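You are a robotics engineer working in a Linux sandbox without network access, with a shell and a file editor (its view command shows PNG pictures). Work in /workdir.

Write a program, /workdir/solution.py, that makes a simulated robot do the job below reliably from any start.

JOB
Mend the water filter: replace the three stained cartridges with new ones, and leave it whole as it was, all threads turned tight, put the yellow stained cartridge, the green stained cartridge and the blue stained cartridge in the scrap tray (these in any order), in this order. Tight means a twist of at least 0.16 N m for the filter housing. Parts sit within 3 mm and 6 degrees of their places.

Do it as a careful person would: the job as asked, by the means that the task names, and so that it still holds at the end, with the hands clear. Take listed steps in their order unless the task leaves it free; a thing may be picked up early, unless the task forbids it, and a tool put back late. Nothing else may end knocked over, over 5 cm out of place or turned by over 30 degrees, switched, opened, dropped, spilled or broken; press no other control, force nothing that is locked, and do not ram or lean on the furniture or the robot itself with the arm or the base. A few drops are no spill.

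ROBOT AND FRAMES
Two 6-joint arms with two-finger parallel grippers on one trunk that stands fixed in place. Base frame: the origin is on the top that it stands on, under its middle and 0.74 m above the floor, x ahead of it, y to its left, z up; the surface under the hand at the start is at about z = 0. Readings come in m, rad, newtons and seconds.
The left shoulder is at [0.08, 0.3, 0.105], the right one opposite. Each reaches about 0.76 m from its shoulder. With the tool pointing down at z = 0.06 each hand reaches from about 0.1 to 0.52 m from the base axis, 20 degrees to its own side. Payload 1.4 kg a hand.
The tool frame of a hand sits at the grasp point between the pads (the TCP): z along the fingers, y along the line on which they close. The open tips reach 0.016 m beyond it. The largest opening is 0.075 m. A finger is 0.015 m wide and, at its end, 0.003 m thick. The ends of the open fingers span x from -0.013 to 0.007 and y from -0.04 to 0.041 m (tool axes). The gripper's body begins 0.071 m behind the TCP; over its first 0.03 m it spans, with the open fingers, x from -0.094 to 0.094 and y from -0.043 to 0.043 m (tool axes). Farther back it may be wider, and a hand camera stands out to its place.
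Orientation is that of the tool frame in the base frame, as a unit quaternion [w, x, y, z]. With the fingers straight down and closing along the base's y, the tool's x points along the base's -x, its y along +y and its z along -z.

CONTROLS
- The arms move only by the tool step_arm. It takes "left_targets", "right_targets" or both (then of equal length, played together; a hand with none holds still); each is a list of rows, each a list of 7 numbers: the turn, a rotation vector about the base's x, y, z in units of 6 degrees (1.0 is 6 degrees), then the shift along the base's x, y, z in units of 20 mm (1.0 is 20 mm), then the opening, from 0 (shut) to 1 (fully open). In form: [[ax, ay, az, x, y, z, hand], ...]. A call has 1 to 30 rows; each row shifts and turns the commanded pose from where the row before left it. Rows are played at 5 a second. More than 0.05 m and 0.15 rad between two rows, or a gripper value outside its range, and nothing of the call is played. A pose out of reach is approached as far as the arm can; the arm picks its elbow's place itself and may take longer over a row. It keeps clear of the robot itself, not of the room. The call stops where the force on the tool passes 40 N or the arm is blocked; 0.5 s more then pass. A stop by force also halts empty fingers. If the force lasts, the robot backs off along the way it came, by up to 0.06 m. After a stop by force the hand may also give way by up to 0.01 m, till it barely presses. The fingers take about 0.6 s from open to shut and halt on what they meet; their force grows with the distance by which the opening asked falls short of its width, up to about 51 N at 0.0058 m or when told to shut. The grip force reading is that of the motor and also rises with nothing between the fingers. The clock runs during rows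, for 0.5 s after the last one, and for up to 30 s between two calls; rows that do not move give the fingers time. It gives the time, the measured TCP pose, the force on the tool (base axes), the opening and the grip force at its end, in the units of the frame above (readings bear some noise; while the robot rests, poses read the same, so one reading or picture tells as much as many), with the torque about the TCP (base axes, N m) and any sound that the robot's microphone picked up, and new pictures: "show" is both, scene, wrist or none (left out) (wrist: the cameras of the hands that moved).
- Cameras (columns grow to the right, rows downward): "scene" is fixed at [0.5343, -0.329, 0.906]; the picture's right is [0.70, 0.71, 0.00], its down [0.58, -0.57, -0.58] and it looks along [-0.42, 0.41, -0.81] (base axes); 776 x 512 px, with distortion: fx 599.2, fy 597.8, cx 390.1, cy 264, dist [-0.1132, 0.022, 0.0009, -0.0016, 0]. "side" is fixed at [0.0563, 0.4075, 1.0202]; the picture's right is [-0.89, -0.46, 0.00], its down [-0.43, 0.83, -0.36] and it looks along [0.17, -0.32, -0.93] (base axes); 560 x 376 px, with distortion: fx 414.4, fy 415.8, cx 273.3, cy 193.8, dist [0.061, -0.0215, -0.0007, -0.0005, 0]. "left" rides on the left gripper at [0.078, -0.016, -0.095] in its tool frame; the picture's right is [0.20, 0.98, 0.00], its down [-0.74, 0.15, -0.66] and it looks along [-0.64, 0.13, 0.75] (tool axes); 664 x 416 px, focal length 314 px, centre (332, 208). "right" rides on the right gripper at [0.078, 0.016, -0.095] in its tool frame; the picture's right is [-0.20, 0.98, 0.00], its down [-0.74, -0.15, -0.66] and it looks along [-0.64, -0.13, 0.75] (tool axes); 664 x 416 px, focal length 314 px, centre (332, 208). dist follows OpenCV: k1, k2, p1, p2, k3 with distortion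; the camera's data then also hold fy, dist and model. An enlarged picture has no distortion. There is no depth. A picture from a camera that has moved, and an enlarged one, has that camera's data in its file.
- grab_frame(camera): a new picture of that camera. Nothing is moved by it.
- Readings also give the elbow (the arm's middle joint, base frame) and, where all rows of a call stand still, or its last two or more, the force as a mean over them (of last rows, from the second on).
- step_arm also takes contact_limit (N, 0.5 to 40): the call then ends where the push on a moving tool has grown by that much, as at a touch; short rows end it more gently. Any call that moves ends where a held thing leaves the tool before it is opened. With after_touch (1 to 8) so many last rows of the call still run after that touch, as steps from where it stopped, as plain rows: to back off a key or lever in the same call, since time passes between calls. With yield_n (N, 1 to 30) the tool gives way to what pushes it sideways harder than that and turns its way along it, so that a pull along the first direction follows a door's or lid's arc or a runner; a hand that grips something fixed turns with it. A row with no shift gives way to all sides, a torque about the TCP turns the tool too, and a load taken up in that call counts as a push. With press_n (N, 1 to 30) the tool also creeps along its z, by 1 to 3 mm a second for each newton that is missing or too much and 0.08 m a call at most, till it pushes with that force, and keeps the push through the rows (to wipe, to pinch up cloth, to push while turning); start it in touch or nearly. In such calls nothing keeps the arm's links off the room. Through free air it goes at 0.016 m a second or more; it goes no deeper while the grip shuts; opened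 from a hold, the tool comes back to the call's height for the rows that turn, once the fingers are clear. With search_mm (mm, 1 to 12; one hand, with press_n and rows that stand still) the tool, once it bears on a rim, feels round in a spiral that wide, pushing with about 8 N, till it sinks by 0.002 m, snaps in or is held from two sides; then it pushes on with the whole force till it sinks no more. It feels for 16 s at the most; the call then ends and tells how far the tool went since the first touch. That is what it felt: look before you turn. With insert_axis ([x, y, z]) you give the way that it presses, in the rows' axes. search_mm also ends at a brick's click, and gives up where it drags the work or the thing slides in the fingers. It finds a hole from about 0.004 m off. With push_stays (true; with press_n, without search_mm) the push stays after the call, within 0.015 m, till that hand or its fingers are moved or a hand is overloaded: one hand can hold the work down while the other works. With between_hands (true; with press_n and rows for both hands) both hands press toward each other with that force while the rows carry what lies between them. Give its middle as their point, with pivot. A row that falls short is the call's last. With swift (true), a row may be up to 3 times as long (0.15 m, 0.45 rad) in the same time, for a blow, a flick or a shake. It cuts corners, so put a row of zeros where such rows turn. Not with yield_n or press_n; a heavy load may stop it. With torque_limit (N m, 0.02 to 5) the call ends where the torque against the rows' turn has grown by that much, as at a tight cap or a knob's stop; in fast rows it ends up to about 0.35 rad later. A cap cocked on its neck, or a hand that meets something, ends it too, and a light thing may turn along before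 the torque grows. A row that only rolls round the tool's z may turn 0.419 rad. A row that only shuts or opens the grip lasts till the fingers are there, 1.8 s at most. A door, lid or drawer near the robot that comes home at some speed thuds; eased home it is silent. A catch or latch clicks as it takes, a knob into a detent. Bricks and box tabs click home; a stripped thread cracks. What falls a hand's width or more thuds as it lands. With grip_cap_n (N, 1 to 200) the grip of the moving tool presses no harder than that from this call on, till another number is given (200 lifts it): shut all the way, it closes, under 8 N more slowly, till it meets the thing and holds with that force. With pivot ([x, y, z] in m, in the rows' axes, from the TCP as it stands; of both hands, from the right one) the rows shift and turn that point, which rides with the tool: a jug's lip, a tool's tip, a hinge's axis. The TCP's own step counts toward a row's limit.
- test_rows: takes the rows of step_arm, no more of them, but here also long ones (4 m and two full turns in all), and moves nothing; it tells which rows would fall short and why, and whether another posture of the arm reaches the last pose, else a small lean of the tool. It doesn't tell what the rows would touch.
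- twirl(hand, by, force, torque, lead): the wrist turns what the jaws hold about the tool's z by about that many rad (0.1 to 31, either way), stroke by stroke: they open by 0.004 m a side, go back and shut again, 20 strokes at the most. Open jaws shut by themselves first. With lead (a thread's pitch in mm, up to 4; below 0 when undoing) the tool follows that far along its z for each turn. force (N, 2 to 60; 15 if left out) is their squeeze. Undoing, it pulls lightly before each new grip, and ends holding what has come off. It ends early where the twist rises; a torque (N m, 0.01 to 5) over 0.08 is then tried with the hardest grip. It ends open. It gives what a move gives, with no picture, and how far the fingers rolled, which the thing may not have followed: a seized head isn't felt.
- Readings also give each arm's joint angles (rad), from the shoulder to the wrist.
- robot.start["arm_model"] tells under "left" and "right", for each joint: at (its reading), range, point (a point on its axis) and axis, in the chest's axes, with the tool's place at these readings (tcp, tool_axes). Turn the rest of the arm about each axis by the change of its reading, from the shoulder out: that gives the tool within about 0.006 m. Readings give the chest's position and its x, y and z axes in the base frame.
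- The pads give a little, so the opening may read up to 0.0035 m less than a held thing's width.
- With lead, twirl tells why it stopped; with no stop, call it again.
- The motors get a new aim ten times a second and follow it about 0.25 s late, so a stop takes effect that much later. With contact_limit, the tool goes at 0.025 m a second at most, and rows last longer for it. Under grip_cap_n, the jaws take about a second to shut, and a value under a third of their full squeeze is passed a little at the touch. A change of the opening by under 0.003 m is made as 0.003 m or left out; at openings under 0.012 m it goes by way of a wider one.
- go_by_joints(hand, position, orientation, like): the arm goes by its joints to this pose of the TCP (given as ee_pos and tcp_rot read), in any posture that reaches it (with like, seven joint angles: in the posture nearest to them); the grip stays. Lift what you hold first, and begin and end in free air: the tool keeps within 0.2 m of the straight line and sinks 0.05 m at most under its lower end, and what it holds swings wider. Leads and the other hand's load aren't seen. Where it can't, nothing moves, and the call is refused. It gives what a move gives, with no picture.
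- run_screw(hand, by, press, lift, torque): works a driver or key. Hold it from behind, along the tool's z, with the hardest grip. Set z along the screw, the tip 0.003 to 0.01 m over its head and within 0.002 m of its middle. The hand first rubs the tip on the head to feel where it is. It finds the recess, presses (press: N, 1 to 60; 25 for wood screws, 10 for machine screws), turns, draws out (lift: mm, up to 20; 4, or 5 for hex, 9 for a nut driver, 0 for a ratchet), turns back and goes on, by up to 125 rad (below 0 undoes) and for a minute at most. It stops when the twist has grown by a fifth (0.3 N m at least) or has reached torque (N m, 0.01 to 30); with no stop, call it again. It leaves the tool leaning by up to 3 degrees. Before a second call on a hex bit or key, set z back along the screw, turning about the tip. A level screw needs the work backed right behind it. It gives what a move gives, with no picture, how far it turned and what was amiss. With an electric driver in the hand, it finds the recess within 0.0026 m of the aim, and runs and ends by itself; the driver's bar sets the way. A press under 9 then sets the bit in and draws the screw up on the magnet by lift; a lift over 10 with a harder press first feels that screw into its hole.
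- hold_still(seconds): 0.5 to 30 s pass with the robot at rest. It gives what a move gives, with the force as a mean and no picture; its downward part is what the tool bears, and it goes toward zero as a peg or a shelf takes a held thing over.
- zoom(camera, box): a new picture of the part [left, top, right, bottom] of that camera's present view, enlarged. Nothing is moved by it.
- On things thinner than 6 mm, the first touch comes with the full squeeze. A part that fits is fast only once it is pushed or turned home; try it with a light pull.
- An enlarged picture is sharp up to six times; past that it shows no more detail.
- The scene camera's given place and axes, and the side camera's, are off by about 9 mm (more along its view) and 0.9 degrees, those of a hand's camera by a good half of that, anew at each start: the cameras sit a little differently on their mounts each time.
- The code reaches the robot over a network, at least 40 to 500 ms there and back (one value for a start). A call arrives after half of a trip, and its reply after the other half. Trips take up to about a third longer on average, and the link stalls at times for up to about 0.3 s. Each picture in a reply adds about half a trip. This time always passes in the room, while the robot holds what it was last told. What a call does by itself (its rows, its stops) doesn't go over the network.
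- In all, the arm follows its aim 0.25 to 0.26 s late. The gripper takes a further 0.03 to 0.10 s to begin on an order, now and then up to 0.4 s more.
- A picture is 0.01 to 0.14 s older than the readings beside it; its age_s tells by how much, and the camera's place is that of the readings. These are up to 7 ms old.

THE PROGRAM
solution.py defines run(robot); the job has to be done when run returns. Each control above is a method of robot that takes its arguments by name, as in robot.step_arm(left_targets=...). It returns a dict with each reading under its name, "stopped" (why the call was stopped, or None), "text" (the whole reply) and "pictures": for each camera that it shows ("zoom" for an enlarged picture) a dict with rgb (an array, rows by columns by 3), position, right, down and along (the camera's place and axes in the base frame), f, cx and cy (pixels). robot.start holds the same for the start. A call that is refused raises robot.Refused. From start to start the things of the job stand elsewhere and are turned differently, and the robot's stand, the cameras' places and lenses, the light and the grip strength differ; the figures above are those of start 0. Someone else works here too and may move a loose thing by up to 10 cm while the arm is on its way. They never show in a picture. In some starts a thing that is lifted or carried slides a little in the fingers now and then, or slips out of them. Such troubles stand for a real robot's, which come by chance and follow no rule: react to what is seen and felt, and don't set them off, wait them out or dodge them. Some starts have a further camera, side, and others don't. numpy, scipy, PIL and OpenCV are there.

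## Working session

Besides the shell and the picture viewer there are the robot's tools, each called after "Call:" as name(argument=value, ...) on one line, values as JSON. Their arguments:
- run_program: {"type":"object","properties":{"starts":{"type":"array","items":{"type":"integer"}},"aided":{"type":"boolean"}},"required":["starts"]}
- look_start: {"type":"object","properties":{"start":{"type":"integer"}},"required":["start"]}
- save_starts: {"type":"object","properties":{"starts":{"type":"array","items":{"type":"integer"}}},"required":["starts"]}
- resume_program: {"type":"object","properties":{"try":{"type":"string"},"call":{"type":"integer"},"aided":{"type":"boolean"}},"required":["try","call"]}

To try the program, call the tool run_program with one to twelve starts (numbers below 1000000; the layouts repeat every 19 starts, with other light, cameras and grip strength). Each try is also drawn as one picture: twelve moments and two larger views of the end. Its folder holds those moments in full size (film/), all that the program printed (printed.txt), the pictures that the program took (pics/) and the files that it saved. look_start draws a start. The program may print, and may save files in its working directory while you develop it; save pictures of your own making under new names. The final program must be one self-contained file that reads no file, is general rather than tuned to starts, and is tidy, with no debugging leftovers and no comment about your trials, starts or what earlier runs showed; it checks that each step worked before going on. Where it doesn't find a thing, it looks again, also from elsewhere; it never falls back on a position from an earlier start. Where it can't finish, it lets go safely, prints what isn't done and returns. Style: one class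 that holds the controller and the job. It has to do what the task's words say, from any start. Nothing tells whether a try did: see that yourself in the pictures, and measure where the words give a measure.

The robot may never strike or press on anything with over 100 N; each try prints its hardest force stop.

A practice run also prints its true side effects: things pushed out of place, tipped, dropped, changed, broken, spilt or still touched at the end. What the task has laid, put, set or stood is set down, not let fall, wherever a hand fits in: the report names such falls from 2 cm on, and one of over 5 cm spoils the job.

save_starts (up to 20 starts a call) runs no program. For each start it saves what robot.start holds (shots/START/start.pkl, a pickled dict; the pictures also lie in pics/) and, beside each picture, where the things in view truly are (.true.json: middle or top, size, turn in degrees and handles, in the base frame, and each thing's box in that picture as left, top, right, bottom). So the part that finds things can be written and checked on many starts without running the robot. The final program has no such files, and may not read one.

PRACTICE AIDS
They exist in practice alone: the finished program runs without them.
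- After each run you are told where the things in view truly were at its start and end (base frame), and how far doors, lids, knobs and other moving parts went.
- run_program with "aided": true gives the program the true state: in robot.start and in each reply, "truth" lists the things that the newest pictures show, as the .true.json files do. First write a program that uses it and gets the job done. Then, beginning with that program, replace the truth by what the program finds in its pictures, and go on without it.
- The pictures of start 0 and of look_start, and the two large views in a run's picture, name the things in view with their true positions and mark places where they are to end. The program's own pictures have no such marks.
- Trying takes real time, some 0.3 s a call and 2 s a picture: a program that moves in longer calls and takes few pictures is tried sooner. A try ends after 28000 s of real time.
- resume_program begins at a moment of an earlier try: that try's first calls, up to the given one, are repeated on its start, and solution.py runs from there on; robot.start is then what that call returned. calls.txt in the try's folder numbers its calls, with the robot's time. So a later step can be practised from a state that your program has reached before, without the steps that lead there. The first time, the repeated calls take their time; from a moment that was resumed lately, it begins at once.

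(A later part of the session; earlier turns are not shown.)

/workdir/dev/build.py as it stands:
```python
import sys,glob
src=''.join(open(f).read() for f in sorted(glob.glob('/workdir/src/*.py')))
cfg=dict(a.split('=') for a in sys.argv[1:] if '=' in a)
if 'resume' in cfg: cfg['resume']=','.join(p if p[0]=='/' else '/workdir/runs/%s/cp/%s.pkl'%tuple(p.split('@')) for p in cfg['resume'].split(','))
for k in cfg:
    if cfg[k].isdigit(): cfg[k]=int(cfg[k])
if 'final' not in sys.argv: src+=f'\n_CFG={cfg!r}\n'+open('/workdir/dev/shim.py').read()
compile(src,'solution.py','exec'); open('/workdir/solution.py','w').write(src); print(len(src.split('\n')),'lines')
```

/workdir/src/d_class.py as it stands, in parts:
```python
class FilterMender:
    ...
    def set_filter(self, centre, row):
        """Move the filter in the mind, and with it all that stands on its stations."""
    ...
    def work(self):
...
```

Call:
run_program(starts=[98,94,88,82,109,128,147,107,108,110,111,112], aided=true)

```text
start 98: the program ran to its end; ended at 149 s after 64 calls; force stops 0; side effects: none; picture: runs/044_start98/film.png
truly, at the start (base frame, m): filter cartridge middle [0.091, -0.17, 0.048], turned 76.0 degrees; filter cartridge middle [0.25, -0.198, 0.048], turned 90.0 degrees; filter cartridge middle [0.194, 0.018, 0.048], turned -71.0 degrees; filter housing middle [0.345, 0.137, 0.093], turned -90.0 degrees; filter housing middle [0.345, 0.042, 0.093], turned -90.0 degrees; filter housing middle [0.345, -0.053, 0.093], turned -90.0 degrees; stained cartridge middle [0.345, 0.137, 0.082], turned -90.0 degrees; stained cartridge middle [0.345, 0.042, 0.082], turned -90.0 degrees; stained cartridge middle [0.345, -0.053, 0.082], turned -90.0 degrees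; filter scrap top [0.295, 0.315, 0.004], turned -90.0 degrees; leaflet middle [0.55, 0.249, 0.133], turned -83.0 degrees; scrap tray middle [0.295, 0.315, 0.02], turned -90.0 degrees; filter base middle [0.345, 0.015, 0.085], turned -90.0 degrees; limiter ring middle [0.205, -0.535, 0.005], turned -90.0 degrees; swivel spout middle [0.345, -0.613, 0.052], turned 0.0 degrees; spout rest middle [0.345, -0.613, 0.023], turned 0.0 degrees
truly, at the end (base frame, m): filter cartridge middle [0.091, -0.17, 0.048], turned 76.0 degrees; filter cartridge middle [0.25, -0.198, 0.048], turned 90.0 degrees; filter cartridge middle [0.194, 0.018, 0.048], turned -71.0 degrees; filter housing middle [0.345, 0.137, 0.093], turned -90.0 degrees; filter housing middle [0.345, 0.042, 0.093], turned -90.0 degrees; filter housing middle [0.345, -0.053, 0.093], turned -90.0 degrees; stained cartridge middle [0.345, 0.137, 0.082], turned -90.0 degrees; stained cartridge middle [0.345, 0.042, 0.082], turned -90.0 degrees; stained cartridge middle [0.345, -0.053, 0.082], turned -90.0 degrees; filter scrap top [0.295, 0.315, 0.004], turned -90.0 degrees; limiter ring middle [0.205, -0.535, 0.005], turned -90.0 degrees; glide ring middle [0.205, -0.625, 0.004], turned -90.0 degrees; swivel spout middle [0.345, -0.613, 0.052], turned 0.0 degrees; spout rest middle [0.345, -0.613, 0.023], turned 0.0 degrees; scrap tray middle [0.295, 0.315, 0.02], turned -90.0 degrees; foot ring middle [0.205, -0.725, 0.006], turned -90.0 degrees
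Not done: the new blue cartridge is not in the filter; the new green cartridge is not in the filter; the new yellow cartridge is not in the filter; the blue stained cartridge is not in the scrap tray; the green stained cartridge is not in the scrap tray; the yellow stained cartridge is not in the scrap tray.

start 94: the program ran to its end; ended at 169 s after 63 calls; force stops 0; side effects: none; picture: runs/044_start94/film.png
truly, at the start (base frame, m): filter cartridge middle [0.062, -0.134, 0.048], turned 23.0 degrees; filter cartridge middle [0.207, -0.192, 0.048], turned 156.0 degrees; filter cartridge middle [0.272, -0.337, 0.048], turned 136.0 degrees; filter housing middle [0.295, 0.137, 0.093], turned -90.0 degrees; filter housing middle [0.295, 0.042, 0.093], turned -90.0 degrees; filter housing middle [0.295, -0.053, 0.093], turned -90.0 degrees; stained cartridge middle [0.295, 0.137, 0.082], turned -90.0 degrees; stained cartridge middle [0.295, 0.042, 0.082], turned -90.0 degrees; stained cartridge middle [0.295, -0.053, 0.082], turned -90.0 degrees; filter scrap top [0.245, 0.315, 0.004], turned -90.0 degrees; leaflet middle [0.508, 0.291, 0.133], turned -91.0 degrees; scrap tray middle [0.245, 0.315, 0.02], turned -90.0 degrees; filter base middle [0.295, 0.015, 0.085], turned -90.0 degrees; swivel spout middle [0.295, -0.613, 0.052], turned 0.0 degrees; spout rest middle [0.295, -0.613, 0.023], turned 0.0 degrees; limiter ring middle [0.155, -0.535, 0.005], turned -90.0 degrees
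truly, at the end (base frame, m): filter cartridge middle [0.062, -0.134, 0.048], turned 23.0 degrees; filter cartridge middle [0.207, -0.192, 0.048], turned 156.0 degrees; filter cartridge middle [0.272, -0.337, 0.048], turned 136.0 degrees; filter housing middle [0.295, 0.137, 0.093], turned -90.0 degrees; filter housing middle [0.295, 0.042, 0.093], turned -90.0 degrees; filter housing middle [0.295, -0.053, 0.093], turned -90.0 degrees; stained cartridge middle [0.295, 0.137, 0.082], turned -90.0 degrees; stained cartridge middle [0.295, 0.042, 0.082], turned -90.0 degrees; stained cartridge middle [0.295, -0.053, 0.082], turned -90.0 degrees; filter scrap top [0.245, 0.315, 0.004], turned -90.0 degrees; limiter ring middle [0.155, -0.535, 0.005], turned -90.0 degrees; glide ring middle [0.155, -0.625, 0.004], turned -90.0 degrees; swivel spout middle [0.295, -0.613, 0.052], turned 0.0 degrees; spout rest middle [0.295, -0.613, 0.023], turned 0.0 degrees; foot ring middle [0.155, -0.725, 0.006], turned -90.0 degrees; scrap tray middle [0.245, 0.315, 0.02], turned -90.0 degrees
Not done: the new blue cartridge is not in the filter; the new green cartridge is not in the filter; the new yellow cartridge is not in the filter; the blue stained cartridge is not in the scrap tray; the green stained cartridge is not in the scrap tray; the yellow stained cartridge is not in the scrap tray.

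start 88: the program ran to its end; ended at 170 s after 77 calls; force stops 0; side effects: none; picture: runs/044_start88/film.png
truly, at the start (base frame, m): filter cartridge middle [0.144, -0.183, 0.048], turned -75.0 degrees; filter cartridge middle [0.237, 0.015, 0.048], turned 72.0 degrees; filter cartridge middle [0.161, 0.008, 0.048], turned 129.0 degrees; filter housing middle [0.345, 0.137, 0.093], turned -90.0 degrees; filter housing middle [0.345, 0.042, 0.093], turned -90.0 degrees; filter housing middle [0.345, -0.053, 0.093], turned -90.0 degrees; stained cartridge middle [0.345, 0.137, 0.082], turned -90.0 degrees; stained cartridge middle [0.345, 0.042, 0.082], turned -90.0 degrees; stained cartridge middle [0.345, -0.053, 0.082], turned -90.0 degrees; filter scrap top [0.295, 0.315, 0.004], turned -90.0 degrees; leaflet middle [0.546, 0.262, 0.133], turned -89.0 degrees; scrap tray middle [0.295, 0.315, 0.02], turned -90.0 degrees; filter base middle [0.345, 0.015, 0.085], turned -90.0 degrees; limiter ring middle [0.205, -0.535, 0.005], turned -90.0 degrees; swivel spout middle [0.345, -0.613, 0.052], turned 0.0 degrees; spout rest middle [0.345, -0.613, 0.023], turned 0.0 degrees
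truly, at the end (base frame, m): filter cartridge middle [0.144, -0.183, 0.048], turned -75.0 degrees; filter cartridge middle [0.237, 0.015, 0.048], turned 72.0 degrees; filter cartridge middle [0.161, 0.008, 0.048], turned 129.0 degrees; filter housing middle [0.345, 0.137, 0.093], turned -90.0 degrees; filter housing middle [0.345, 0.042, 0.093], turned -90.0 degrees; filter housing middle [0.345, -0.053, 0.093], turned -90.0 degrees; stained cartridge middle [0.345, 0.137, 0.082], turned -90.0 degrees; stained cartridge middle [0.345, 0.042, 0.082], turned -90.0 degrees; stained cartridge middle [0.345, -0.053, 0.082], turned -90.0 degrees; filter scrap top [0.295, 0.315, 0.004], turned -90.0 degrees; limiter ring middle [0.205, -0.535, 0.005], turned -90.0 degrees; glide ring middle [0.205, -0.625, 0.004], turned -90.0 degrees; swivel spout middle [0.345, -0.613, 0.052], turned 0.0 degrees; foot ring middle [0.205, -0.725, 0.006], turned -90.0 degrees; spout rest middle [0.345, -0.613, 0.023], turned 0.0 degrees; scrap tray middle [0.295, 0.315, 0.02], turned -90.0 degrees
Not done: the new blue cartridge is not in the filter; the new green cartridge is not in the filter; the new yellow cartridge is not in the filter; the blue stained cartridge is not in the scrap tray; the green stained cartridge is not in the scrap tray; the yellow stained cartridge is not in the scrap tray.

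start 82: the program ran to its end; ended at 148 s after 61 calls; force stops 0; side effects: none; picture: runs/044_start82/film.png
truly, at the start (base frame, m): filter cartridge middle [0.252, -0.287, 0.048], turned 8.0 degrees; filter cartridge middle [0.236, 0.038, 0.048], turned -170.0 degrees; filter cartridge middle [0.234, -0.103, 0.048], turned -11.0 degrees; filter housing middle [0.395, 0.187, 0.093], turned -90.0 degrees; filter housing middle [0.395, 0.092, 0.093], turned -90.0 degrees; filter housing middle [0.395, -0.003, 0.093], turned -90.0 degrees; stained cartridge middle [0.395, 0.187, 0.082], turned -90.0 degrees; stained cartridge middle [0.395, 0.092, 0.082], turned -90.0 degrees; stained cartridge middle [0.395, -0.003, 0.082], turned -90.0 degrees; filter scrap top [0.345, 0.365, 0.004], turned -90.0 degrees; scrap tray middle [0.345, 0.365, 0.02], turned -90.0 degrees; leaflet middle [0.588, 0.302, 0.133], turned -89.0 degrees; filter base middle [0.395, 0.065, 0.085], turned -90.0 degrees; limiter ring middle [0.255, -0.485, 0.005], turned -90.0 degrees; swivel spout middle [0.395, -0.563, 0.052], turned 0.0 degrees; spout rest middle [0.395, -0.563, 0.023], turned 0.0 degrees
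truly, at the end (base frame, m): filter cartridge middle [0.252, -0.287, 0.048], turned 8.0 degrees; filter cartridge middle [0.236, 0.038, 0.048], turned -170.0 degrees; filter cartridge middle [0.234, -0.103, 0.048], turned -11.0 degrees; filter housing middle [0.395, 0.187, 0.093], turned -90.0 degrees; filter housing middle [0.395, 0.092, 0.093], turned -90.0 degrees; filter housing middle [0.395, -0.003, 0.093], turned -90.0 degrees; stained cartridge middle [0.395, 0.187, 0.082], turned -90.0 degrees; stained cartridge middle [0.395, 0.092, 0.082], turned -90.0 degrees; stained cartridge middle [0.395, -0.003, 0.082], turned -90.0 degrees; filter scrap top [0.345, 0.365, 0.004], turned -90.0 degrees; limiter ring middle [0.255, -0.485, 0.005], turned -90.0 degrees; glide ring middle [0.255, -0.575, 0.004], turned -90.0 degrees; swivel spout middle [0.395, -0.563, 0.052], turned 0.0 degrees; foot ring middle [0.255, -0.675, 0.006], turned -90.0 degrees; scrap tray middle [0.345, 0.365, 0.02], turned -90.0 degrees; spout rest middle [0.395, -0.563, 0.023], turned 0.0 degrees
Not done: the new blue cartridge is not in the filter; the new green cartridge is not in the filter; the new yellow cartridge is not in the filter; the blue stained cartridge is not in the scrap tray; the green stained cartridge is not in the scrap tray; the yellow stained cartridge is not in the scrap tray.

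start 109: the program ran to its end; ended at 97 s after 42 calls; force stops 0; side effects: none; picture: runs/044_start109/film.png
truly, at the start (base frame, m): filter cartridge middle [0.006, -0.116, 0.048], turned 17.0 degrees; filter cartridge middle [0.109, 0.07, 0.048], turned 139.0 degrees; filter cartridge middle [0.208, 0.075, 0.048], turned -64.0 degrees; filter housing middle [0.341, 0.065, 0.093], turned -135.0 degrees; filter housing middle [0.274, -0.002, 0.093], turned -135.0 degrees; filter housing middle [0.206, -0.069, 0.093], turned -135.0 degrees; stained cartridge middle [0.341, 0.065, 0.082], turned -135.0 degrees; stained cartridge middle [0.274, -0.002, 0.082], turned -135.0 degrees; stained cartridge middle [0.206, -0.069, 0.082], turned -135.0 degrees; filter scrap top [0.431, 0.226, 0.004], turned -135.0 degrees; scrap tray middle [0.431, 0.226, 0.02], turned -135.0 degrees; filter base middle [0.255, -0.021, 0.085], turned -135.0 degrees; leaflet middle [0.583, -0.024, 0.133], turned -135.0 degrees
truly, at the end (base frame, m): filter cartridge middle [0.006, -0.116, 0.048], turned 17.0 degrees; filter cartridge middle [0.109, 0.07, 0.048], turned 139.0 degrees; filter cartridge middle [0.208, 0.075, 0.048], turned -64.0 degrees; filter housing middle [0.341, 0.065, 0.093], turned -135.0 degrees; filter housing middle [0.274, -0.002, 0.093], turned -135.0 degrees; filter housing middle [0.206, -0.069, 0.093], turned -135.0 degrees; stained cartridge middle [0.341, 0.065, 0.082], turned -135.0 degrees; stained cartridge middle [0.274, -0.002, 0.082], turned -135.0 degrees; stained cartridge middle [0.206, -0.069, 0.082], turned -135.0 degrees; filter scrap top [0.431, 0.226, 0.004], turned -135.0 degrees; swivel spout middle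 [-0.19, -0.465, 0.052], turned -45.0 degrees; spout rest middle [-0.189, -0.465, 0.023], turned -45.0 degrees
truly, parts that move: third window handle turns from 0 (shut) to 90 (open) degrees: 0 at the start, 0 to 0 on the way, 0 at the end
Not done: the new blue cartridge is not in the filter; the new green cartridge is not in the filter; the new yellow cartridge is not in the filter; the blue stained cartridge is not in the scrap tray; the green stained cartridge is not in the scrap tray; the yellow stained cartridge is not in the scrap tray.

start 128: the program ran to its end; ended at 108 s after 44 calls; force stops 0; side effects: none; picture: runs/044_start128/film.png
truly, at the start (base frame, m): filter cartridge middle [0.006, -0.116, 0.048], turned 17.0 degrees; filter cartridge middle [0.109, 0.07, 0.048], turned 139.0 degrees; filter cartridge middle [0.208, 0.075, 0.048], turned -64.0 degrees; filter housing middle [0.341, 0.065, 0.093], turned -135.0 degrees; filter housing middle [0.274, -0.002, 0.093], turned -135.0 degrees; filter housing middle [0.206, -0.069, 0.093], turned -135.0 degrees; stained cartridge middle [0.341, 0.065, 0.082], turned -135.0 degrees; stained cartridge middle [0.274, -0.002, 0.082], turned -135.0 degrees; stained cartridge middle [0.206, -0.069, 0.082], turned -135.0 degrees; filter scrap top [0.431, 0.226, 0.004], turned -135.0 degrees; scrap tray middle [0.431, 0.226, 0.02], turned -135.0 degrees; filter base middle [0.255, -0.021, 0.085], turned -135.0 degrees; leaflet middle [0.583, -0.024, 0.133], turned -135.0 degrees
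truly, at the end (base frame, m): filter cartridge middle [0.006, -0.116, 0.048], turned 17.0 degrees; filter cartridge middle [0.109, 0.07, 0.048], turned 139.0 degrees; filter cartridge middle [0.208, 0.075, 0.048], turned -64.0 degrees; filter housing middle [0.341, 0.065, 0.093], turned -135.0 degrees; filter housing middle [0.274, -0.002, 0.093], turned -135.0 degrees; filter housing middle [0.206, -0.069, 0.093], turned -135.0 degrees; stained cartridge middle [0.341, 0.065, 0.082], turned -135.0 degrees; stained cartridge middle [0.274, -0.002, 0.082], turned -135.0 degrees; stained cartridge middle [0.206, -0.069, 0.082], turned -135.0 degrees; filter scrap top [0.431, 0.226, 0.004], turned -135.0 degrees; swivel spout middle [-0.19, -0.465, 0.052], turned -45.0 degrees; spout rest middle [-0.189, -0.465, 0.023], turned -45.0 degrees
truly, parts that move: third window handle turns from 0 (shut) to 90 (open) degrees: 0 at the start, 0 to 0 on the way, 0 at the end
Not done: the new blue cartridge is not in the filter; the new green cartridge is not in the filter; the new yellow cartridge is not in the filter; the blue stained cartridge is not in the scrap tray; the green stained cartridge is not in the scrap tray; the yellow stained cartridge is not in the scrap tray.

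start 147: the program ran to its end; ended at 102 s after 43 calls; force stops 0; side effects: none; picture: runs/044_start147/film.png
truly, at the start (base frame, m): filter cartridge middle [0.006, -0.116, 0.048], turned 17.0 degrees; filter cartridge middle [0.109, 0.07, 0.048], turned 139.0 degrees; filter cartridge middle [0.208, 0.075, 0.048], turned -64.0 degrees; filter housing middle [0.341, 0.065, 0.093], turned -135.0 degrees; filter housing middle [0.274, -0.002, 0.093], turned -135.0 degrees; filter housing middle [0.206, -0.069, 0.093], turned -135.0 degrees; stained cartridge middle [0.341, 0.065, 0.082], turned -135.0 degrees; stained cartridge middle [0.274, -0.002, 0.082], turned -135.0 degrees; stained cartridge middle [0.206, -0.069, 0.082], turned -135.0 degrees; filter scrap top [0.431, 0.226, 0.004], turned -135.0 degrees; scrap tray middle [0.431, 0.226, 0.02], turned -135.0 degrees; filter base middle [0.255, -0.021, 0.085], turned -135.0 degrees; leaflet middle [0.583, -0.024, 0.133], turned -135.0 degrees
truly, at the end (base frame, m): filter cartridge middle [0.006, -0.116, 0.048], turned 17.0 degrees; filter cartridge middle [0.109, 0.07, 0.048], turned 139.0 degrees; filter cartridge middle [0.208, 0.075, 0.048], turned -64.0 degrees; filter housing middle [0.341, 0.065, 0.093], turned -135.0 degrees; filter housing middle [0.274, -0.002, 0.093], turned -135.0 degrees; filter housing middle [0.206, -0.069, 0.093], turned -135.0 degrees; stained cartridge middle [0.341, 0.065, 0.082], turned -135.0 degrees; stained cartridge middle [0.274, -0.002, 0.082], turned -135.0 degrees; stained cartridge middle [0.206, -0.069, 0.082], turned -135.0 degrees; filter scrap top [0.431, 0.226, 0.004], turned -135.0 degrees; swivel spout middle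 [-0.19, -0.465, 0.052], turned -45.0 degrees; spout rest middle [-0.189, -0.465, 0.023], turned -45.0 degrees
Not done: the new blue cartridge is not in the filter; the new green cartridge is not in the filter; the new yellow cartridge is not in the filter; the blue stained cartridge is not in the scrap tray; the green stained cartridge is not in the scrap tray; the yellow stained cartridge is not in the scrap tray.

start 107: the program ran to its end; ended at 101 s after 42 calls; force stops 0; side effects: none; picture: runs/044_start107/film.png
truly, at the start (base frame, m): filter cartridge middle [0.144, -0.183, 0.048], turned -75.0 degrees; filter cartridge middle [0.237, 0.015, 0.048], turned 72.0 degrees; filter cartridge middle [0.161, 0.008, 0.048], turned 129.0 degrees; filter housing middle [0.345, 0.137, 0.093], turned -90.0 degrees; filter housing middle [0.345, 0.042, 0.093], turned -90.0 degrees; filter housing middle [0.345, -0.053, 0.093], turned -90.0 degrees; stained cartridge middle [0.345, 0.137, 0.082], turned -90.0 degrees; stained cartridge middle [0.345, 0.042, 0.082], turned -90.0 degrees; stained cartridge middle [0.345, -0.053, 0.082], turned -90.0 degrees; filter scrap top [0.295, 0.315, 0.004], turned -90.0 degrees; leaflet middle [0.546, 0.262, 0.133], turned -89.0 degrees; scrap tray middle [0.295, 0.315, 0.02], turned -90.0 degrees; filter base middle [0.345, 0.015, 0.085], turned -90.0 degrees; limiter ring middle [0.205, -0.535, 0.005], turned -90.0 degrees; swivel spout middle [0.345, -0.613, 0.052], turned 0.0 degrees; spout rest middle [0.345, -0.613, 0.023], turned 0.0 degrees
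truly, at the end (base frame, m): filter cartridge middle [0.144, -0.183, 0.048], turned -75.0 degrees; filter cartridge middle [0.237, 0.015, 0.048], turned 72.0 degrees; filter cartridge middle [0.161, 0.008, 0.048], turned 129.0 degrees; filter housing middle [0.345, 0.137, 0.093], turned -90.0 degrees; filter housing middle [0.345, 0.042, 0.093], turned -90.0 degrees; filter housing middle [0.345, -0.053, 0.093], turned -90.0 degrees; stained cartridge middle [0.345, 0.137, 0.082], turned -90.0 degrees; stained cartridge middle [0.345, 0.042, 0.082], turned -90.0 degrees; stained cartridge middle [0.345, -0.053, 0.082], turned -90.0 degrees; filter scrap top [0.295, 0.315, 0.004], turned -90.0 degrees; limiter ring middle [0.205, -0.535, 0.005], turned -90.0 degrees; glide ring middle [0.205, -0.625, 0.004], turned -90.0 degrees; swivel spout middle [0.345, -0.613, 0.052], turned 0.0 degrees; foot ring middle [0.205, -0.725, 0.006], turned -90.0 degrees; spout rest middle [0.345, -0.613, 0.023], turned 0.0 degrees; scrap tray middle [0.295, 0.315, 0.02], turned -90.0 degrees
Not done: the new blue cartridge is not in the filter; the new green cartridge is not in the filter; the new yellow cartridge is not in the filter; the blue stained cartridge is not in the scrap tray; the green stained cartridge is not in the scrap tray; the yellow stained cartridge is not in the scrap tray.

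start 108: the program ran to its end; ended at 106 s after 43 calls; force stops 0; side effects: none; picture: runs/044_start108/film.png
truly, at the start (base frame, m): filter cartridge middle [0.234, -0.297, 0.048], turned -32.0 degrees; filter cartridge middle [0.172, -0.185, 0.048], turned 75.0 degrees; filter cartridge middle [0.217, 0.022, 0.048], turned 79.0 degrees; filter housing middle [0.345, 0.087, 0.093], turned -90.0 degrees; filter housing middle [0.345, -0.008, 0.093], turned -90.0 degrees; filter housing middle [0.345, -0.103, 0.093], turned -90.0 degrees; stained cartridge middle [0.345, 0.087, 0.082], turned -90.0 degrees; stained cartridge middle [0.345, -0.008, 0.082], turned -90.0 degrees; stained cartridge middle [0.345, -0.103, 0.082], turned -90.0 degrees; filter scrap top [0.295, 0.265, 0.004], turned -90.0 degrees; scrap tray middle [0.295, 0.265, 0.02], turned -90.0 degrees; leaflet middle [0.567, 0.181, 0.133], turned -91.0 degrees; filter base middle [0.345, -0.035, 0.085], turned -90.0 degrees; limiter ring middle [0.205, -0.585, 0.005], turned -90.0 degrees; swivel spout middle [0.345, -0.663, 0.052], turned 0.0 degrees; spout rest middle [0.345, -0.663, 0.023], turned 0.0 degrees
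truly, at the end (base frame, m): filter cartridge middle [0.234, -0.297, 0.048], turned -32.0 degrees; filter cartridge middle [0.172, -0.185, 0.048], turned 75.0 degrees; filter cartridge middle [0.217, 0.022, 0.048], turned 79.0 degrees; filter housing middle [0.345, 0.087, 0.093], turned -90.0 degrees; filter housing middle [0.345, -0.008, 0.093], turned -90.0 degrees; filter housing middle [0.345, -0.103, 0.093], turned -90.0 degrees; stained cartridge middle [0.345, 0.087, 0.082], turned -90.0 degrees; stained cartridge middle [0.345, -0.008, 0.082], turned -90.0 degrees; stained cartridge middle [0.345, -0.103, 0.082], turned -90.0 degrees; filter scrap top [0.295, 0.265, 0.004], turned -90.0 degrees; limiter ring middle [0.205, -0.585, 0.005], turned -90.0 degrees; glide ring middle [0.205, -0.675, 0.004], turned -90.0 degrees; swivel spout middle [0.345, -0.663, 0.052], turned 0.0 degrees; spout rest middle [0.345, -0.663, 0.023], turned 0.0 degrees; scrap tray middle [0.295, 0.265, 0.02], turned -90.0 degrees; foot ring middle [0.205, -0.775, 0.006], turned -90.0 degrees
Not done: the new blue cartridge is not in the filter; the new green cartridge is not in the filter; the new yellow cartridge is not in the filter; the blue stained cartridge is not in the scrap tray; the green stained cartridge is not in the scrap tray; the yellow stained cartridge is not in the scrap tray.

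start 110: the program ran to its end; ended at 116 s after 42 calls; force stops 0; side effects: none; picture: runs/044_start110/film.png
truly, at the start (base frame, m): filter cartridge middle [0.357, -0.311, 0.048], turned 134.0 degrees; filter cartridge middle [0.281, -0.319, 0.048], turned 117.0 degrees; filter cartridge middle [0.182, -0.075, 0.048], turned -156.0 degrees; filter housing middle [0.395, 0.187, 0.093], turned -90.0 degrees; filter housing middle [0.395, 0.092, 0.093], turned -90.0 degrees; filter housing middle [0.395, -0.003, 0.093], turned -90.0 degrees; stained cartridge middle [0.395, 0.187, 0.082], turned -90.0 degrees; stained cartridge middle [0.395, 0.092, 0.082], turned -90.0 degrees; stained cartridge middle [0.395, -0.003, 0.082], turned -90.0 degrees; filter scrap top [0.345, 0.365, 0.004], turned -90.0 degrees; scrap tray middle [0.345, 0.365, 0.02], turned -90.0 degrees; leaflet middle [0.596, 0.269, 0.133], turned -98.0 degrees; filter base middle [0.395, 0.065, 0.085], turned -90.0 degrees; limiter ring middle [0.255, -0.485, 0.005], turned -90.0 degrees; swivel spout middle [0.395, -0.563, 0.052], turned 0.0 degrees; spout rest middle [0.395, -0.563, 0.023], turned 0.0 degrees
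truly, at the end (base frame, m): filter cartridge middle [0.357, -0.311, 0.048], turned 134.0 degrees; filter cartridge middle [0.281, -0.319, 0.048], turned 117.0 degrees; filter cartridge middle [0.182, -0.075, 0.048], turned -156.0 degrees; filter housing middle [0.395, 0.187, 0.093], turned -90.0 degrees; filter housing middle [0.395, 0.092, 0.093], turned -90.0 degrees; filter housing middle [0.395, -0.003, 0.093], turned -90.0 degrees; stained cartridge middle [0.395, 0.187, 0.082], turned -90.0 degrees; stained cartridge middle [0.395, 0.092, 0.082], turned -90.0 degrees; stained cartridge middle [0.395, -0.003, 0.082], turned -90.0 degrees; filter scrap top [0.345, 0.365, 0.004], turned -90.0 degrees; limiter ring middle [0.255, -0.485, 0.005], turned -90.0 degrees; glide ring middle [0.255, -0.575, 0.004], turned -90.0 degrees; foot ring middle [0.255, -0.675, 0.006], turned -90.0 degrees; swivel spout middle [0.395, -0.563, 0.052], turned 0.0 degrees; scrap tray middle [0.345, 0.365, 0.02], turned -90.0 degrees; spout rest middle [0.395, -0.563, 0.023], turned 0.0 degrees
Not done: the new blue cartridge is not in the filter; the new green cartridge is not in the filter; the new yellow cartridge is not in the filter; the blue stained cartridge is not in the scrap tray; the green stained cartridge is not in the scrap tray; the yellow stained cartridge is not in the scrap tray.

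start 111: the program ran to its end; ended at 94 s after 43 calls; force stops 0; side effects: none; picture: runs/044_start111/film.png
truly, at the start (base frame, m): filter cartridge middle [0.442, -0.309, 0.048], turned 11.0 degrees; filter cartridge middle [0.279, -0.364, 0.048], turned 22.0 degrees; filter cartridge middle [0.239, -0.214, 0.048], turned 28.0 degrees; filter housing middle [0.345, 0.037, 0.093], turned -90.0 degrees; filter housing middle [0.345, -0.058, 0.093], turned -90.0 degrees; filter housing middle [0.345, -0.153, 0.093], turned -90.0 degrees; stained cartridge middle [0.345, 0.037, 0.082], turned -90.0 degrees; stained cartridge middle [0.345, -0.058, 0.082], turned -90.0 degrees; stained cartridge middle [0.345, -0.153, 0.082], turned -90.0 degrees; filter scrap top [0.295, 0.215, 0.004], turned -90.0 degrees; leaflet middle [0.557, 0.245, 0.133], turned -84.0 degrees; scrap tray middle [0.295, 0.215, 0.02], turned -90.0 degrees; filter base middle [0.345, -0.085, 0.085], turned -90.0 degrees; limiter ring middle [0.205, -0.635, 0.005], turned -90.0 degrees; swivel spout middle [0.345, -0.713, 0.052], turned 0.0 degrees; spout rest middle [0.345, -0.713, 0.023], turned 0.0 degrees
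truly, at the end (base frame, m): filter cartridge middle [0.442, -0.309, 0.048], turned 11.0 degrees; filter cartridge middle [0.279, -0.364, 0.048], turned 22.0 degrees; filter cartridge middle [0.239, -0.214, 0.048], turned 28.0 degrees; filter housing middle [0.345, 0.037, 0.093], turned -90.0 degrees; filter housing middle [0.345, -0.058, 0.093], turned -90.0 degrees; filter housing middle [0.345, -0.153, 0.093], turned -90.0 degrees; stained cartridge middle [0.345, 0.037, 0.082], turned -90.0 degrees; stained cartridge middle [0.345, -0.058, 0.082], turned -90.0 degrees; stained cartridge middle [0.345, -0.153, 0.082], turned -90.0 degrees; filter scrap top [0.295, 0.215, 0.004], turned -90.0 degrees; limiter ring middle [0.205, -0.635, 0.005], turned -90.0 degrees; glide ring middle [0.205, -0.725, 0.004], turned -90.0 degrees; swivel spout middle [0.345, -0.713, 0.052], turned 0.0 degrees; spout rest middle [0.345, -0.713, 0.023], turned 0.0 degrees; foot ring middle [0.205, -0.825, 0.006], turned -90.0 degrees; scrap tray middle [0.295, 0.215, 0.02], turned -90.0 degrees
Not done: the new blue cartridge is not in the filter; the new green cartridge is not in the filter; the new yellow cartridge is not in the filter; the blue stained cartridge is not in the scrap tray; the green stained cartridge is not in the scrap tray; the yellow stained cartridge is not in the scrap tray.

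start 112: the program ran to its end; ended at 97 s after 42 calls; force stops 0; side effects: none; picture: runs/044_start112/film.png
truly, at the start (base frame, m): filter cartridge middle [0.239, 0.11, 0.048], turned 77.0 degrees; filter cartridge middle [0.39, -0.245, 0.048], turned -142.0 degrees; filter cartridge middle [0.231, -0.206, 0.048], turned 94.0 degrees; filter housing middle [0.395, 0.187, 0.093], turned -90.0 degrees; filter housing middle [0.395, 0.092, 0.093], turned -90.0 degrees; filter housing middle [0.395, -0.003, 0.093], turned -90.0 degrees; stained cartridge middle [0.395, 0.187, 0.082], turned -90.0 degrees; stained cartridge middle [0.395, 0.092, 0.082], turned -90.0 degrees; stained cartridge middle [0.395, -0.003, 0.082], turned -90.0 degrees; filter scrap top [0.345, 0.365, 0.004], turned -90.0 degrees; scrap tray middle [0.345, 0.365, 0.02], turned -90.0 degrees; leaflet middle [0.588, 0.286, 0.133], turned -89.0 degrees; filter base middle [0.395, 0.065, 0.085], turned -90.0 degrees; swivel spout middle [0.395, -0.563, 0.052], turned 0.0 degrees; spout rest middle [0.395, -0.563, 0.023], turned 0.0 degrees
truly, at the end (base frame, m): filter cartridge middle [0.239, 0.11, 0.048], turned 77.0 degrees; filter cartridge middle [0.39, -0.245, 0.048], turned -142.0 degrees; filter cartridge middle [0.231, -0.206, 0.048], turned 94.0 degrees; filter housing middle [0.395, 0.187, 0.093], turned -90.0 degrees; filter housing middle [0.395, 0.092, 0.093], turned -90.0 degrees; filter housing middle [0.395, -0.003, 0.093], turned -90.0 degrees; stained cartridge middle [0.395, 0.187, 0.082], turned -90.0 degrees; stained cartridge middle [0.395, 0.092, 0.082], turned -90.0 degrees; stained cartridge middle [0.395, -0.003, 0.082],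 turned -90.0 degrees; filter scrap top [0.345, 0.365, 0.004], turned -90.0 degrees; glide ring middle [0.255, -0.575, 0.004], turned -90.0 degrees; foot ring middle [0.255, -0.675, 0.006], turned -90.0 degrees; swivel spout middle [0.395, -0.563, 0.052], turned 0.0 degrees; spout rest middle [0.395, -0.563, 0.023], turned 0.0 degrees; scrap tray middle [0.345, 0.365, 0.02], turned -90.0 degrees
Not done: the new blue cartridge is not in the filter; the new green cartridge is not in the filter; the new yellow cartridge is not in the filter; the blue stained cartridge is not in the scrap tray; the green stained cartridge is not in the scrap tray; the yellow stained cartridge is not in the scrap tray.
```

```bash
cd /workdir; for r in runs/044_*; do echo -n "${r#runs/} "; grep -E "^ *[0-9]+ +(> (find_filter|correct|calib)|fit n[456])" $r/log.txt | sed -E 's/^ *[0-9]+ +> (....).*/[\1]/; s/.*edges ([0-9]+) share 0?([0-9.]+) score 0?([0-9.]+).*/\2/' | tr '\n' ' '; echo; done
```

```text
044_start107 [find] .82 [corr] .81 [cali] .89 .90 .91 .82 .91 .89 [cali] .92 .89 .75 .89 .89 .84 
044_start108 [find] .80 [corr] .81 [cali] .90 .92 .83 .91 .89 .88 [cali] .90 .90 .90 .88 .92 .88 
044_start109 [find] .80 [corr] .81 [cali] .85 .85 .88 .84 .75 .86 [cali] .82 .84 .84 .76 .87 .85 
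044_start110 [find] .84 [corr] .84 [cali] .91 .89 .91 .89 .86 .88 [cali] .91 .87 .86 .91 .84 .86 
044_start111 [find] .84 [corr] .81 [cali] .88 .92 .87 .91 .89 .86 [cali] .89 .87 .84 .92 .84 .91 
044_start112 [find] .70 [corr] .71 [cali] .89 .88 .85 .90 .89 .88 [cali] .90 .88 .88 .92 .89 .91 
044_start128 [find] .81 [corr] .81 [cali] .89 .82 .87 .86 .87 .86 [cali] .21 .87 .90 .87 .79 .85 .90 
044_start147 [find] .80 [corr] .81 [cali] .84 .84 .87 .84 .77 .85 [cali] .86 .86 .84 .81 .91 .87 
044_start82 [find] .15 .16 .15 .21 .85 [corr] .85 [cali] .91 .89 .89 .86 .91 .89 [cali] .33 .91 .89 .92 .84 .92 .88 
044_start88 [find] .32 .16 .50 .28 .37 .83 [corr] .31 .22 .09 [cali] .88 .91 .89 .85 .87 .80 [cali] .91 .85 .81 .86 .79 .85 
044_start94 [find] .23 .51 .18 .23 .28 .84 [corr] .85 [cali] .88 .91 .90 .90 .83 .91 [cali] .91 .87 .94 .86 .92 .88 
044_start98 [find] .37 .36 .41 .17 .33 .83 [corr] .81 [cali] .90 .89 .93 .82 .91 .92 [cali] .92 .91 .87 .90 .88 .92 
```

```bash
cd /workdir; grep -n "^ *[0-9]* > " runs/043_start92/log.txt | sed -n 5,12p; cat > dev/h8.py <<'E'
m.set_filter(m.centre+[.02,.095,0],m.row+.1)
m.work()
E
```

```text
59:  46 > find_things
89:  58 > unscrew the housing of the blue station
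159: 130 > park the housing of the blue station station
195: 152 > park the blue stained cartridge tray
228: 172 > transfer the new blue cartridge station
276: 198 > transfer the housing of the blue station station
330: 227 > tighten the housing of the blue station
402: 295 > unscrew the housing of the green station
```

```bash
cd /workdir; python dev/build.py steps=5 resume=043_start92@152 hook=/workdir/dev/h8.py
```

```text
2078 lines
```

Call:
resume_program(try="043_start92", call=152, aided=true)

```text
start 92: the program ran to its end; ended at 751 s after 206 calls; force stops 0; side effects: none; picture: runs/045_start92/film.png
truly, at the start (base frame, m): filter cartridge middle [0.442, -0.309, 0.048], turned 11.0 degrees; filter cartridge middle [0.279, -0.364, 0.048], turned 22.0 degrees; filter cartridge middle [0.239, -0.214, 0.048], turned 28.0 degrees; filter housing middle [0.345, 0.037, 0.093], turned -90.0 degrees; filter housing middle [0.345, -0.058, 0.093], turned -90.0 degrees; filter housing middle [0.346, -0.153, 0.093], turned -90.0 degrees; stained cartridge middle [0.345, 0.037, 0.082], turned -90.0 degrees; stained cartridge middle [0.345, -0.058, 0.082], turned -90.0 degrees; stained cartridge middle [0.346, -0.153, 0.082], turned -90.0 degrees; filter scrap top [0.295, 0.215, 0.004], turned -90.0 degrees; leaflet middle [0.557, 0.245, 0.133], turned -84.0 degrees; scrap tray middle [0.295, 0.215, 0.02], turned -90.0 degrees; filter base middle [0.345, -0.085, 0.085], turned -90.0 degrees; limiter ring middle [0.205, -0.635, 0.005], turned -90.0 degrees; swivel spout middle [0.345, -0.713, 0.052], turned 0.0 degrees; spout rest middle [0.345, -0.713, 0.023], turned 0.0 degrees
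truly, at the end (base frame, m): filter cartridge middle [0.442, -0.309, 0.048], turned 11.0 degrees; filter cartridge middle [0.279, -0.364, 0.048], turned 22.0 degrees; filter cartridge middle [0.345, -0.153, 0.082], turned -18.0 degrees; filter housing middle [0.345, 0.037, 0.093], turned -90.0 degrees; filter housing middle [0.345, -0.058, 0.093], turned -90.0 degrees; filter housing middle [0.345, -0.153, 0.093], turned 76.0 degrees; stained cartridge middle [0.345, 0.037, 0.082], turned -90.0 degrees; stained cartridge middle [0.345, -0.058, 0.082], turned -90.0 degrees; stained cartridge middle [0.206, 0.032, 0.048], turned -144.0 degrees; filter scrap top [0.295, 0.215, 0.004], turned -90.0 degrees; limiter ring middle [0.205, -0.635, 0.005], turned -90.0 degrees; glide ring middle [0.205, -0.725, 0.004], turned -90.0 degrees; swivel spout middle [0.345, -0.713, 0.052], turned 0.0 degrees; spout rest middle [0.345, -0.713, 0.023], turned 0.0 degrees; foot ring middle [0.205, -0.825, 0.006], turned -90.0 degrees; scrap tray middle [0.295, 0.215, 0.02], turned -90.0 degrees
Setback: the left hand has no room for the blue stained cartridge.
Not done: the new green cartridge is not in the filter; the new yellow cartridge is not in the filter; the blue stained cartridge is not in the scrap tray; the green stained cartridge is not in the scrap tray; the yellow stained cartridge is not in the scrap tray.
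```

```bash
cd /workdir; sed -n 1,40p runs/045_start92/log.txt | cut -c1-170
```

```text
   0 /workdir/runs/043_start92/cp/152.pkl
 152 ---- t=350 real=264 cpu=1
 152 > park the blue stained cartridge tray
 153  = plan (0.48,left,part[30.9  0.  66.2],part[175.  25.   0.])
 153  > pick left the blue stained cartridge part[30.9  0.  66.2]
 153   > seek left the blue stained cartridge .
 154    travel l [289.3  39.  146.1] az -40 tilt 10 e=[0.2 0.6 4.3] clr 23
 155      fit n5 w0 edges 22 share 0.07 score 0.36 d=[-1.9 -0.1  0. ] cam [0.1 0.  0.1] [ 0. -0. -0.]
 155      fit n5 w1 edges 225 share 0.92 score 0.97 d=[-28.8 -94.5   0. ] cam [0.  0.1 0.5] [-0. -0.  0.]
 155     = filter True [344.1 -67.5  34. ] 90.2
 155     fit n1 w0 edges 0 share 0.00 score 0.00 d=[0. 0. 0.] cam [0. 0. 0.] [0. 0. 0.]
 155     fit n1 w1 edges 0 share 0.00 score 0.00 d=[0. 0. 0.] cam [0. 0. 0.] [0. 0. 0.]
 156    travel l [292.1  16.  204.4] az -8 tilt 23 e=[-0.  -0.1  1.4] clr 41
 157      fit n5 w0 edges 228 share 0.86 score 1.00 d=[-0.7  0.3  0. ] cam [ 0. -0. -0.] [-0.  -0.1  0. ]
 157     = filter True [343.7 -67.2  34. ] 90.0
 157     fit n1 w0 edges 74 share 0.81 score 0.94 d=[-0.1  0.8  0.1] cam [ 0.  -0.1 -0. ] [-0. -0. -0.]
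 157    = the blue stained cartridge station seated True foot [ 343.5 -161.4   34.1] tilt 0.4 hd 141 off [-0.1  0.8  0.1] TRUE [ 346. -153.   82.] tilt 0 yaw -90.0 d=[-2.
 157 PRINT Setback: the left hand has no room for the blue stained cartridge.
 157 > free_hands
 158 ---- t=362 real=276 cpu=5
 158 > park the blue stained cartridge tray
 159  = plan (0.35,left,part[57.5  0.  44.9],part[200.  25.   0.])
 159  > pick left the blue stained cartridge part[57.5  0.  44.9]
 159   > seek left the blue stained cartridge .
 160    travel l [268.8 -73.9 166.3] az -25 tilt 22 e=[-1.  -1.2  1.8] clr 23
 161      fit n5 w0 edges 299 share 0.89 score 0.98 d=[-0.2  0.2  0. ] cam [ 0.  -0.  -0.2] [-0.  -0.1 -0. ]
 161     = filter True [342.8 -66.9  34. ] 90.3
 161     fit n1 w0 edges 51 share 0.76 score 0.96 d=[ 0.3 -0.2 -0.5] cam [-0.  0.  0.] [ 0.  0. -0.]
 161    = the blue stained cartridge station seated True foot [ 343.5 -161.4   33.7] tilt 0.2 hd 99 off [ 0.1  0.5 -0.3] TRUE [ 346. -153.   82.] tilt 0 yaw -90.0 d=[-2.5
 162   travel l [ 343.4 -161.1  161.7] az -7 tilt 52 e=[-0.3 -1.3 -1.2] clr 16
 163    fit n1 w0 edges 37 share 0.58 score 0.63 d=[ 0.  -0.3  0. ] cam [-0.  0. -1.] [-0.   0.1  0. ]
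 163   = check [ 0.  -0.3  0. ]  TRUE [ 346. -153.   82.] tilt 0 yaw -90.0 d=[-2.5 -8.6 -0.8]
 165   line l [ 343.5 -161.5  106.7] e=[ 1.   0.9 -2.3] er=[ 0.2 -0.1  0.1] F=[ 1.6 -8.3  1.4] M=[6. 0. 8.] gap=55.9 gf=0
 166   = grip F=[ 2.  -5.6 -0.2] M=[ 1. -7.  6.] gap=36.0 gf=32
 167   line l [ 343.4 -161.2  166.7] e=[-0.4  4.9 -0.6] er=[ 0.8  0.4 -0.2] F=[-2.7  9.2 -4.9] M=[-10.   3.  -3.] gap=36.0 gf=31
 167  > set_down left part[200.  25.   0.] table
 168   travel l [200.2  24.6 130.4] az -60 tilt 52 e=[-1.1  5.   1.7] clr 60
 169    fit n1 w0 edges 39 share 0.48 score 0.72 d=[0. 0. 0.] cam [-0.  0. -0.] [ 0.  0. -0.]
 169    fit n1 w0 edges 69 share 0.81 score 0.70 d=[ 0.8 -1.2 -0.4] cam [-0. -0.  0.] [ 0. -0. -0.]
 169   = load None grip [-2.5  0.4 -0.4] tilt 52.1 0.2 TRUE [201.  40. 108.] tilt 1 yaw -144.0 d=[ -1.2 -11.2   0.7]
```

```bash
cd /workdir; cat > dev/h8.py <<'E'
m.set_filter(m.centre+[.02,.03,0],m.row+.1); m.filter_misses=3
m.work()
E
python dev/build.py steps=2 resume=043_start92@152 hook=/workdir/dev/h8.py
```

```text
2078 lines
```

Call:
resume_program(try="043_start92", call=152, aided=true)

```text
start 92: the program ran to its end; ended at 412 s after 27 calls; force stops 0; side effects: none; picture: runs/046_start92/film.png
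truly, at the start (base frame, m): filter cartridge middle [0.442, -0.309, 0.048], turned 11.0 degrees; filter cartridge middle [0.279, -0.364, 0.048], turned 22.0 degrees; filter cartridge middle [0.239, -0.214, 0.048], turned 28.0 degrees; filter housing middle [0.345, 0.037, 0.093], turned -90.0 degrees; filter housing middle [0.345, -0.058, 0.093], turned -90.0 degrees; filter housing middle [0.346, -0.153, 0.093], turned -90.0 degrees; stained cartridge middle [0.345, 0.037, 0.082], turned -90.0 degrees; stained cartridge middle [0.345, -0.058, 0.082], turned -90.0 degrees; stained cartridge middle [0.346, -0.153, 0.082], turned -90.0 degrees; filter scrap top [0.295, 0.215, 0.004], turned -90.0 degrees; leaflet middle [0.557, 0.245, 0.133], turned -84.0 degrees; scrap tray middle [0.295, 0.215, 0.02], turned -90.0 degrees; filter base middle [0.345, -0.085, 0.085], turned -90.0 degrees; limiter ring middle [0.205, -0.635, 0.005], turned -90.0 degrees; swivel spout middle [0.345, -0.713, 0.052], turned 0.0 degrees; spout rest middle [0.345, -0.713, 0.023], turned 0.0 degrees
truly, at the end (base frame, m): filter cartridge middle [0.442, -0.309, 0.048], turned 11.0 degrees; filter cartridge middle [0.279, -0.364, 0.048], turned 22.0 degrees; filter cartridge middle [0.239, -0.214, 0.048], turned 28.0 degrees; filter housing middle [0.345, 0.037, 0.093], turned -90.0 degrees; filter housing middle [0.345, -0.058, 0.093], turned -90.0 degrees; filter housing middle [0.177, -0.089, 0.059], turned 66.0 degrees; stained cartridge middle [0.345, 0.037, 0.082], turned -90.0 degrees; stained cartridge middle [0.345, -0.058, 0.082], turned -90.0 degrees; stained cartridge middle [0.203, 0.036, 0.048], turned -45.0 degrees; filter scrap top [0.295, 0.215, 0.004], turned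 -90.0 degrees; limiter ring middle [0.205, -0.635, 0.005], turned -90.0 degrees; glide ring middle [0.205, -0.725, 0.004], turned -90.0 degrees; swivel spout middle [0.345, -0.713, 0.052], turned 0.0 degrees; spout rest middle [0.345, -0.713, 0.023], turned 0.0 degrees; foot ring middle [0.205, -0.825, 0.006], turned -90.0 degrees; scrap tray middle [0.295, 0.215, 0.02], turned -90.0 degrees
Not done: the new blue cartridge is not in the filter; the new green cartridge is not in the filter; the new yellow cartridge is not in the filter; the housing of the blue station is not tight; the blue stained cartridge is not in the scrap tray; the green stained cartridge is not in the scrap tray; the yellow stained cartridge is not in the scrap tray.
```

```bash
cd /workdir; sed -n 1,24p runs/046_start92/log.txt | cut -c1-150
```

```text
   0 /workdir/runs/043_start92/cp/152.pkl
 152 ---- t=350 real=0 cpu=1
 152 > find_filter
 154  travel l [145.6 499.8 231.4] az 68 tilt 26 e=[ 0.4 -3.1  3.1] clr 88
 156  fit n5 w1 edges 331 share 0.82 score 0.99 d=[-5.6 -3.4  0. ] cam [ 0.   0.  -0.1] [-0.  0.  0.]
 156  > correct_cameras
 157  = cameras {'scene': [1.3, 0.4, -0.1]}
 157 ---- t=359 real=12 cpu=3
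 157 > park the blue stained cartridge tray
 158  = plan (0.32,right,part[30.9  0.  66.2],part[200.  25.   0.])
 158  > pick right the blue stained cartridge part[30.9  0.  66.2]
 158   > seek right the blue stained cartridge .
 161    travel r [274.5 -75.8 182.6] az 6 tilt 24 e=[-1.3 -1.6 -1.8] clr 43
 162      fit n5 w0 edges 289 share 0.88 score 0.99 d=[0.8 0.1 0. ] cam [-0.  -0.  -1.1] [-0.1  0.1 -0. ]
 162     = filter True [344.6 -67.3  34. ] 90.4
 162     fit n1 w0 edges 57 share 0.72 score 0.93 d=[ 0.6  0.2 -0.5] cam [-0. -0.  0.] [-0.  0. -0.]
 162    = the blue stained cartridge station seated True foot [ 345.7 -162.1   33.5] tilt 0.5 hd 164 off [ 0.6  0.2 -0.5] TRUE [ 346. -153.   82.] til
 163   travel r [ 345.1 -161.9  161.5] az -1 tilt 25 e=[ 0.7 -2.2  1.2] clr 14
 164    fit n1 w0 edges 41 share 0.52 score 0.69 d=[-0.9 -1.1  0. ] cam [ 0.1  0.1 -0.1] [ 0. -0.  0.]
 164   = check [-0.9 -1.1  0. ]  TRUE [ 346. -153.   82.] tilt 0 yaw -90.0 d=[ -1.6 -10.1  -1. ]
 166   line r [ 344.2 -163.   106.5] e=[ 1.2  0.  -0.9] er=[-0.4  0.   0.2] F=[-0.9  2.3  2.7] M=[ -8.   4. -11.] gap=55.9 gf=0
 167   = grip F=[-2.4  0.2  3.9] M=[-14.   6. -11.] gap=35.4 gf=27
 168   line r [ 345.1 -161.9  166.5] e=[ 0.2 -0.7 -0.4] er=[ 0.3  0.3 -0.5] F=[-4.3 -2.2 -3.4] M=[ -6. -12.   1.] gap=35.4 gf=27
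 168  > set_down right part[200.  25.   0.] table
```

```bash
cd /workdir; rm -rf dev/src_049; cp -r src dev/src_049; python dev/build.py noside=2; df -h . | tail -1
```

```text
2078 lines
/dev/vda        252G   23G   59G  28% /
```

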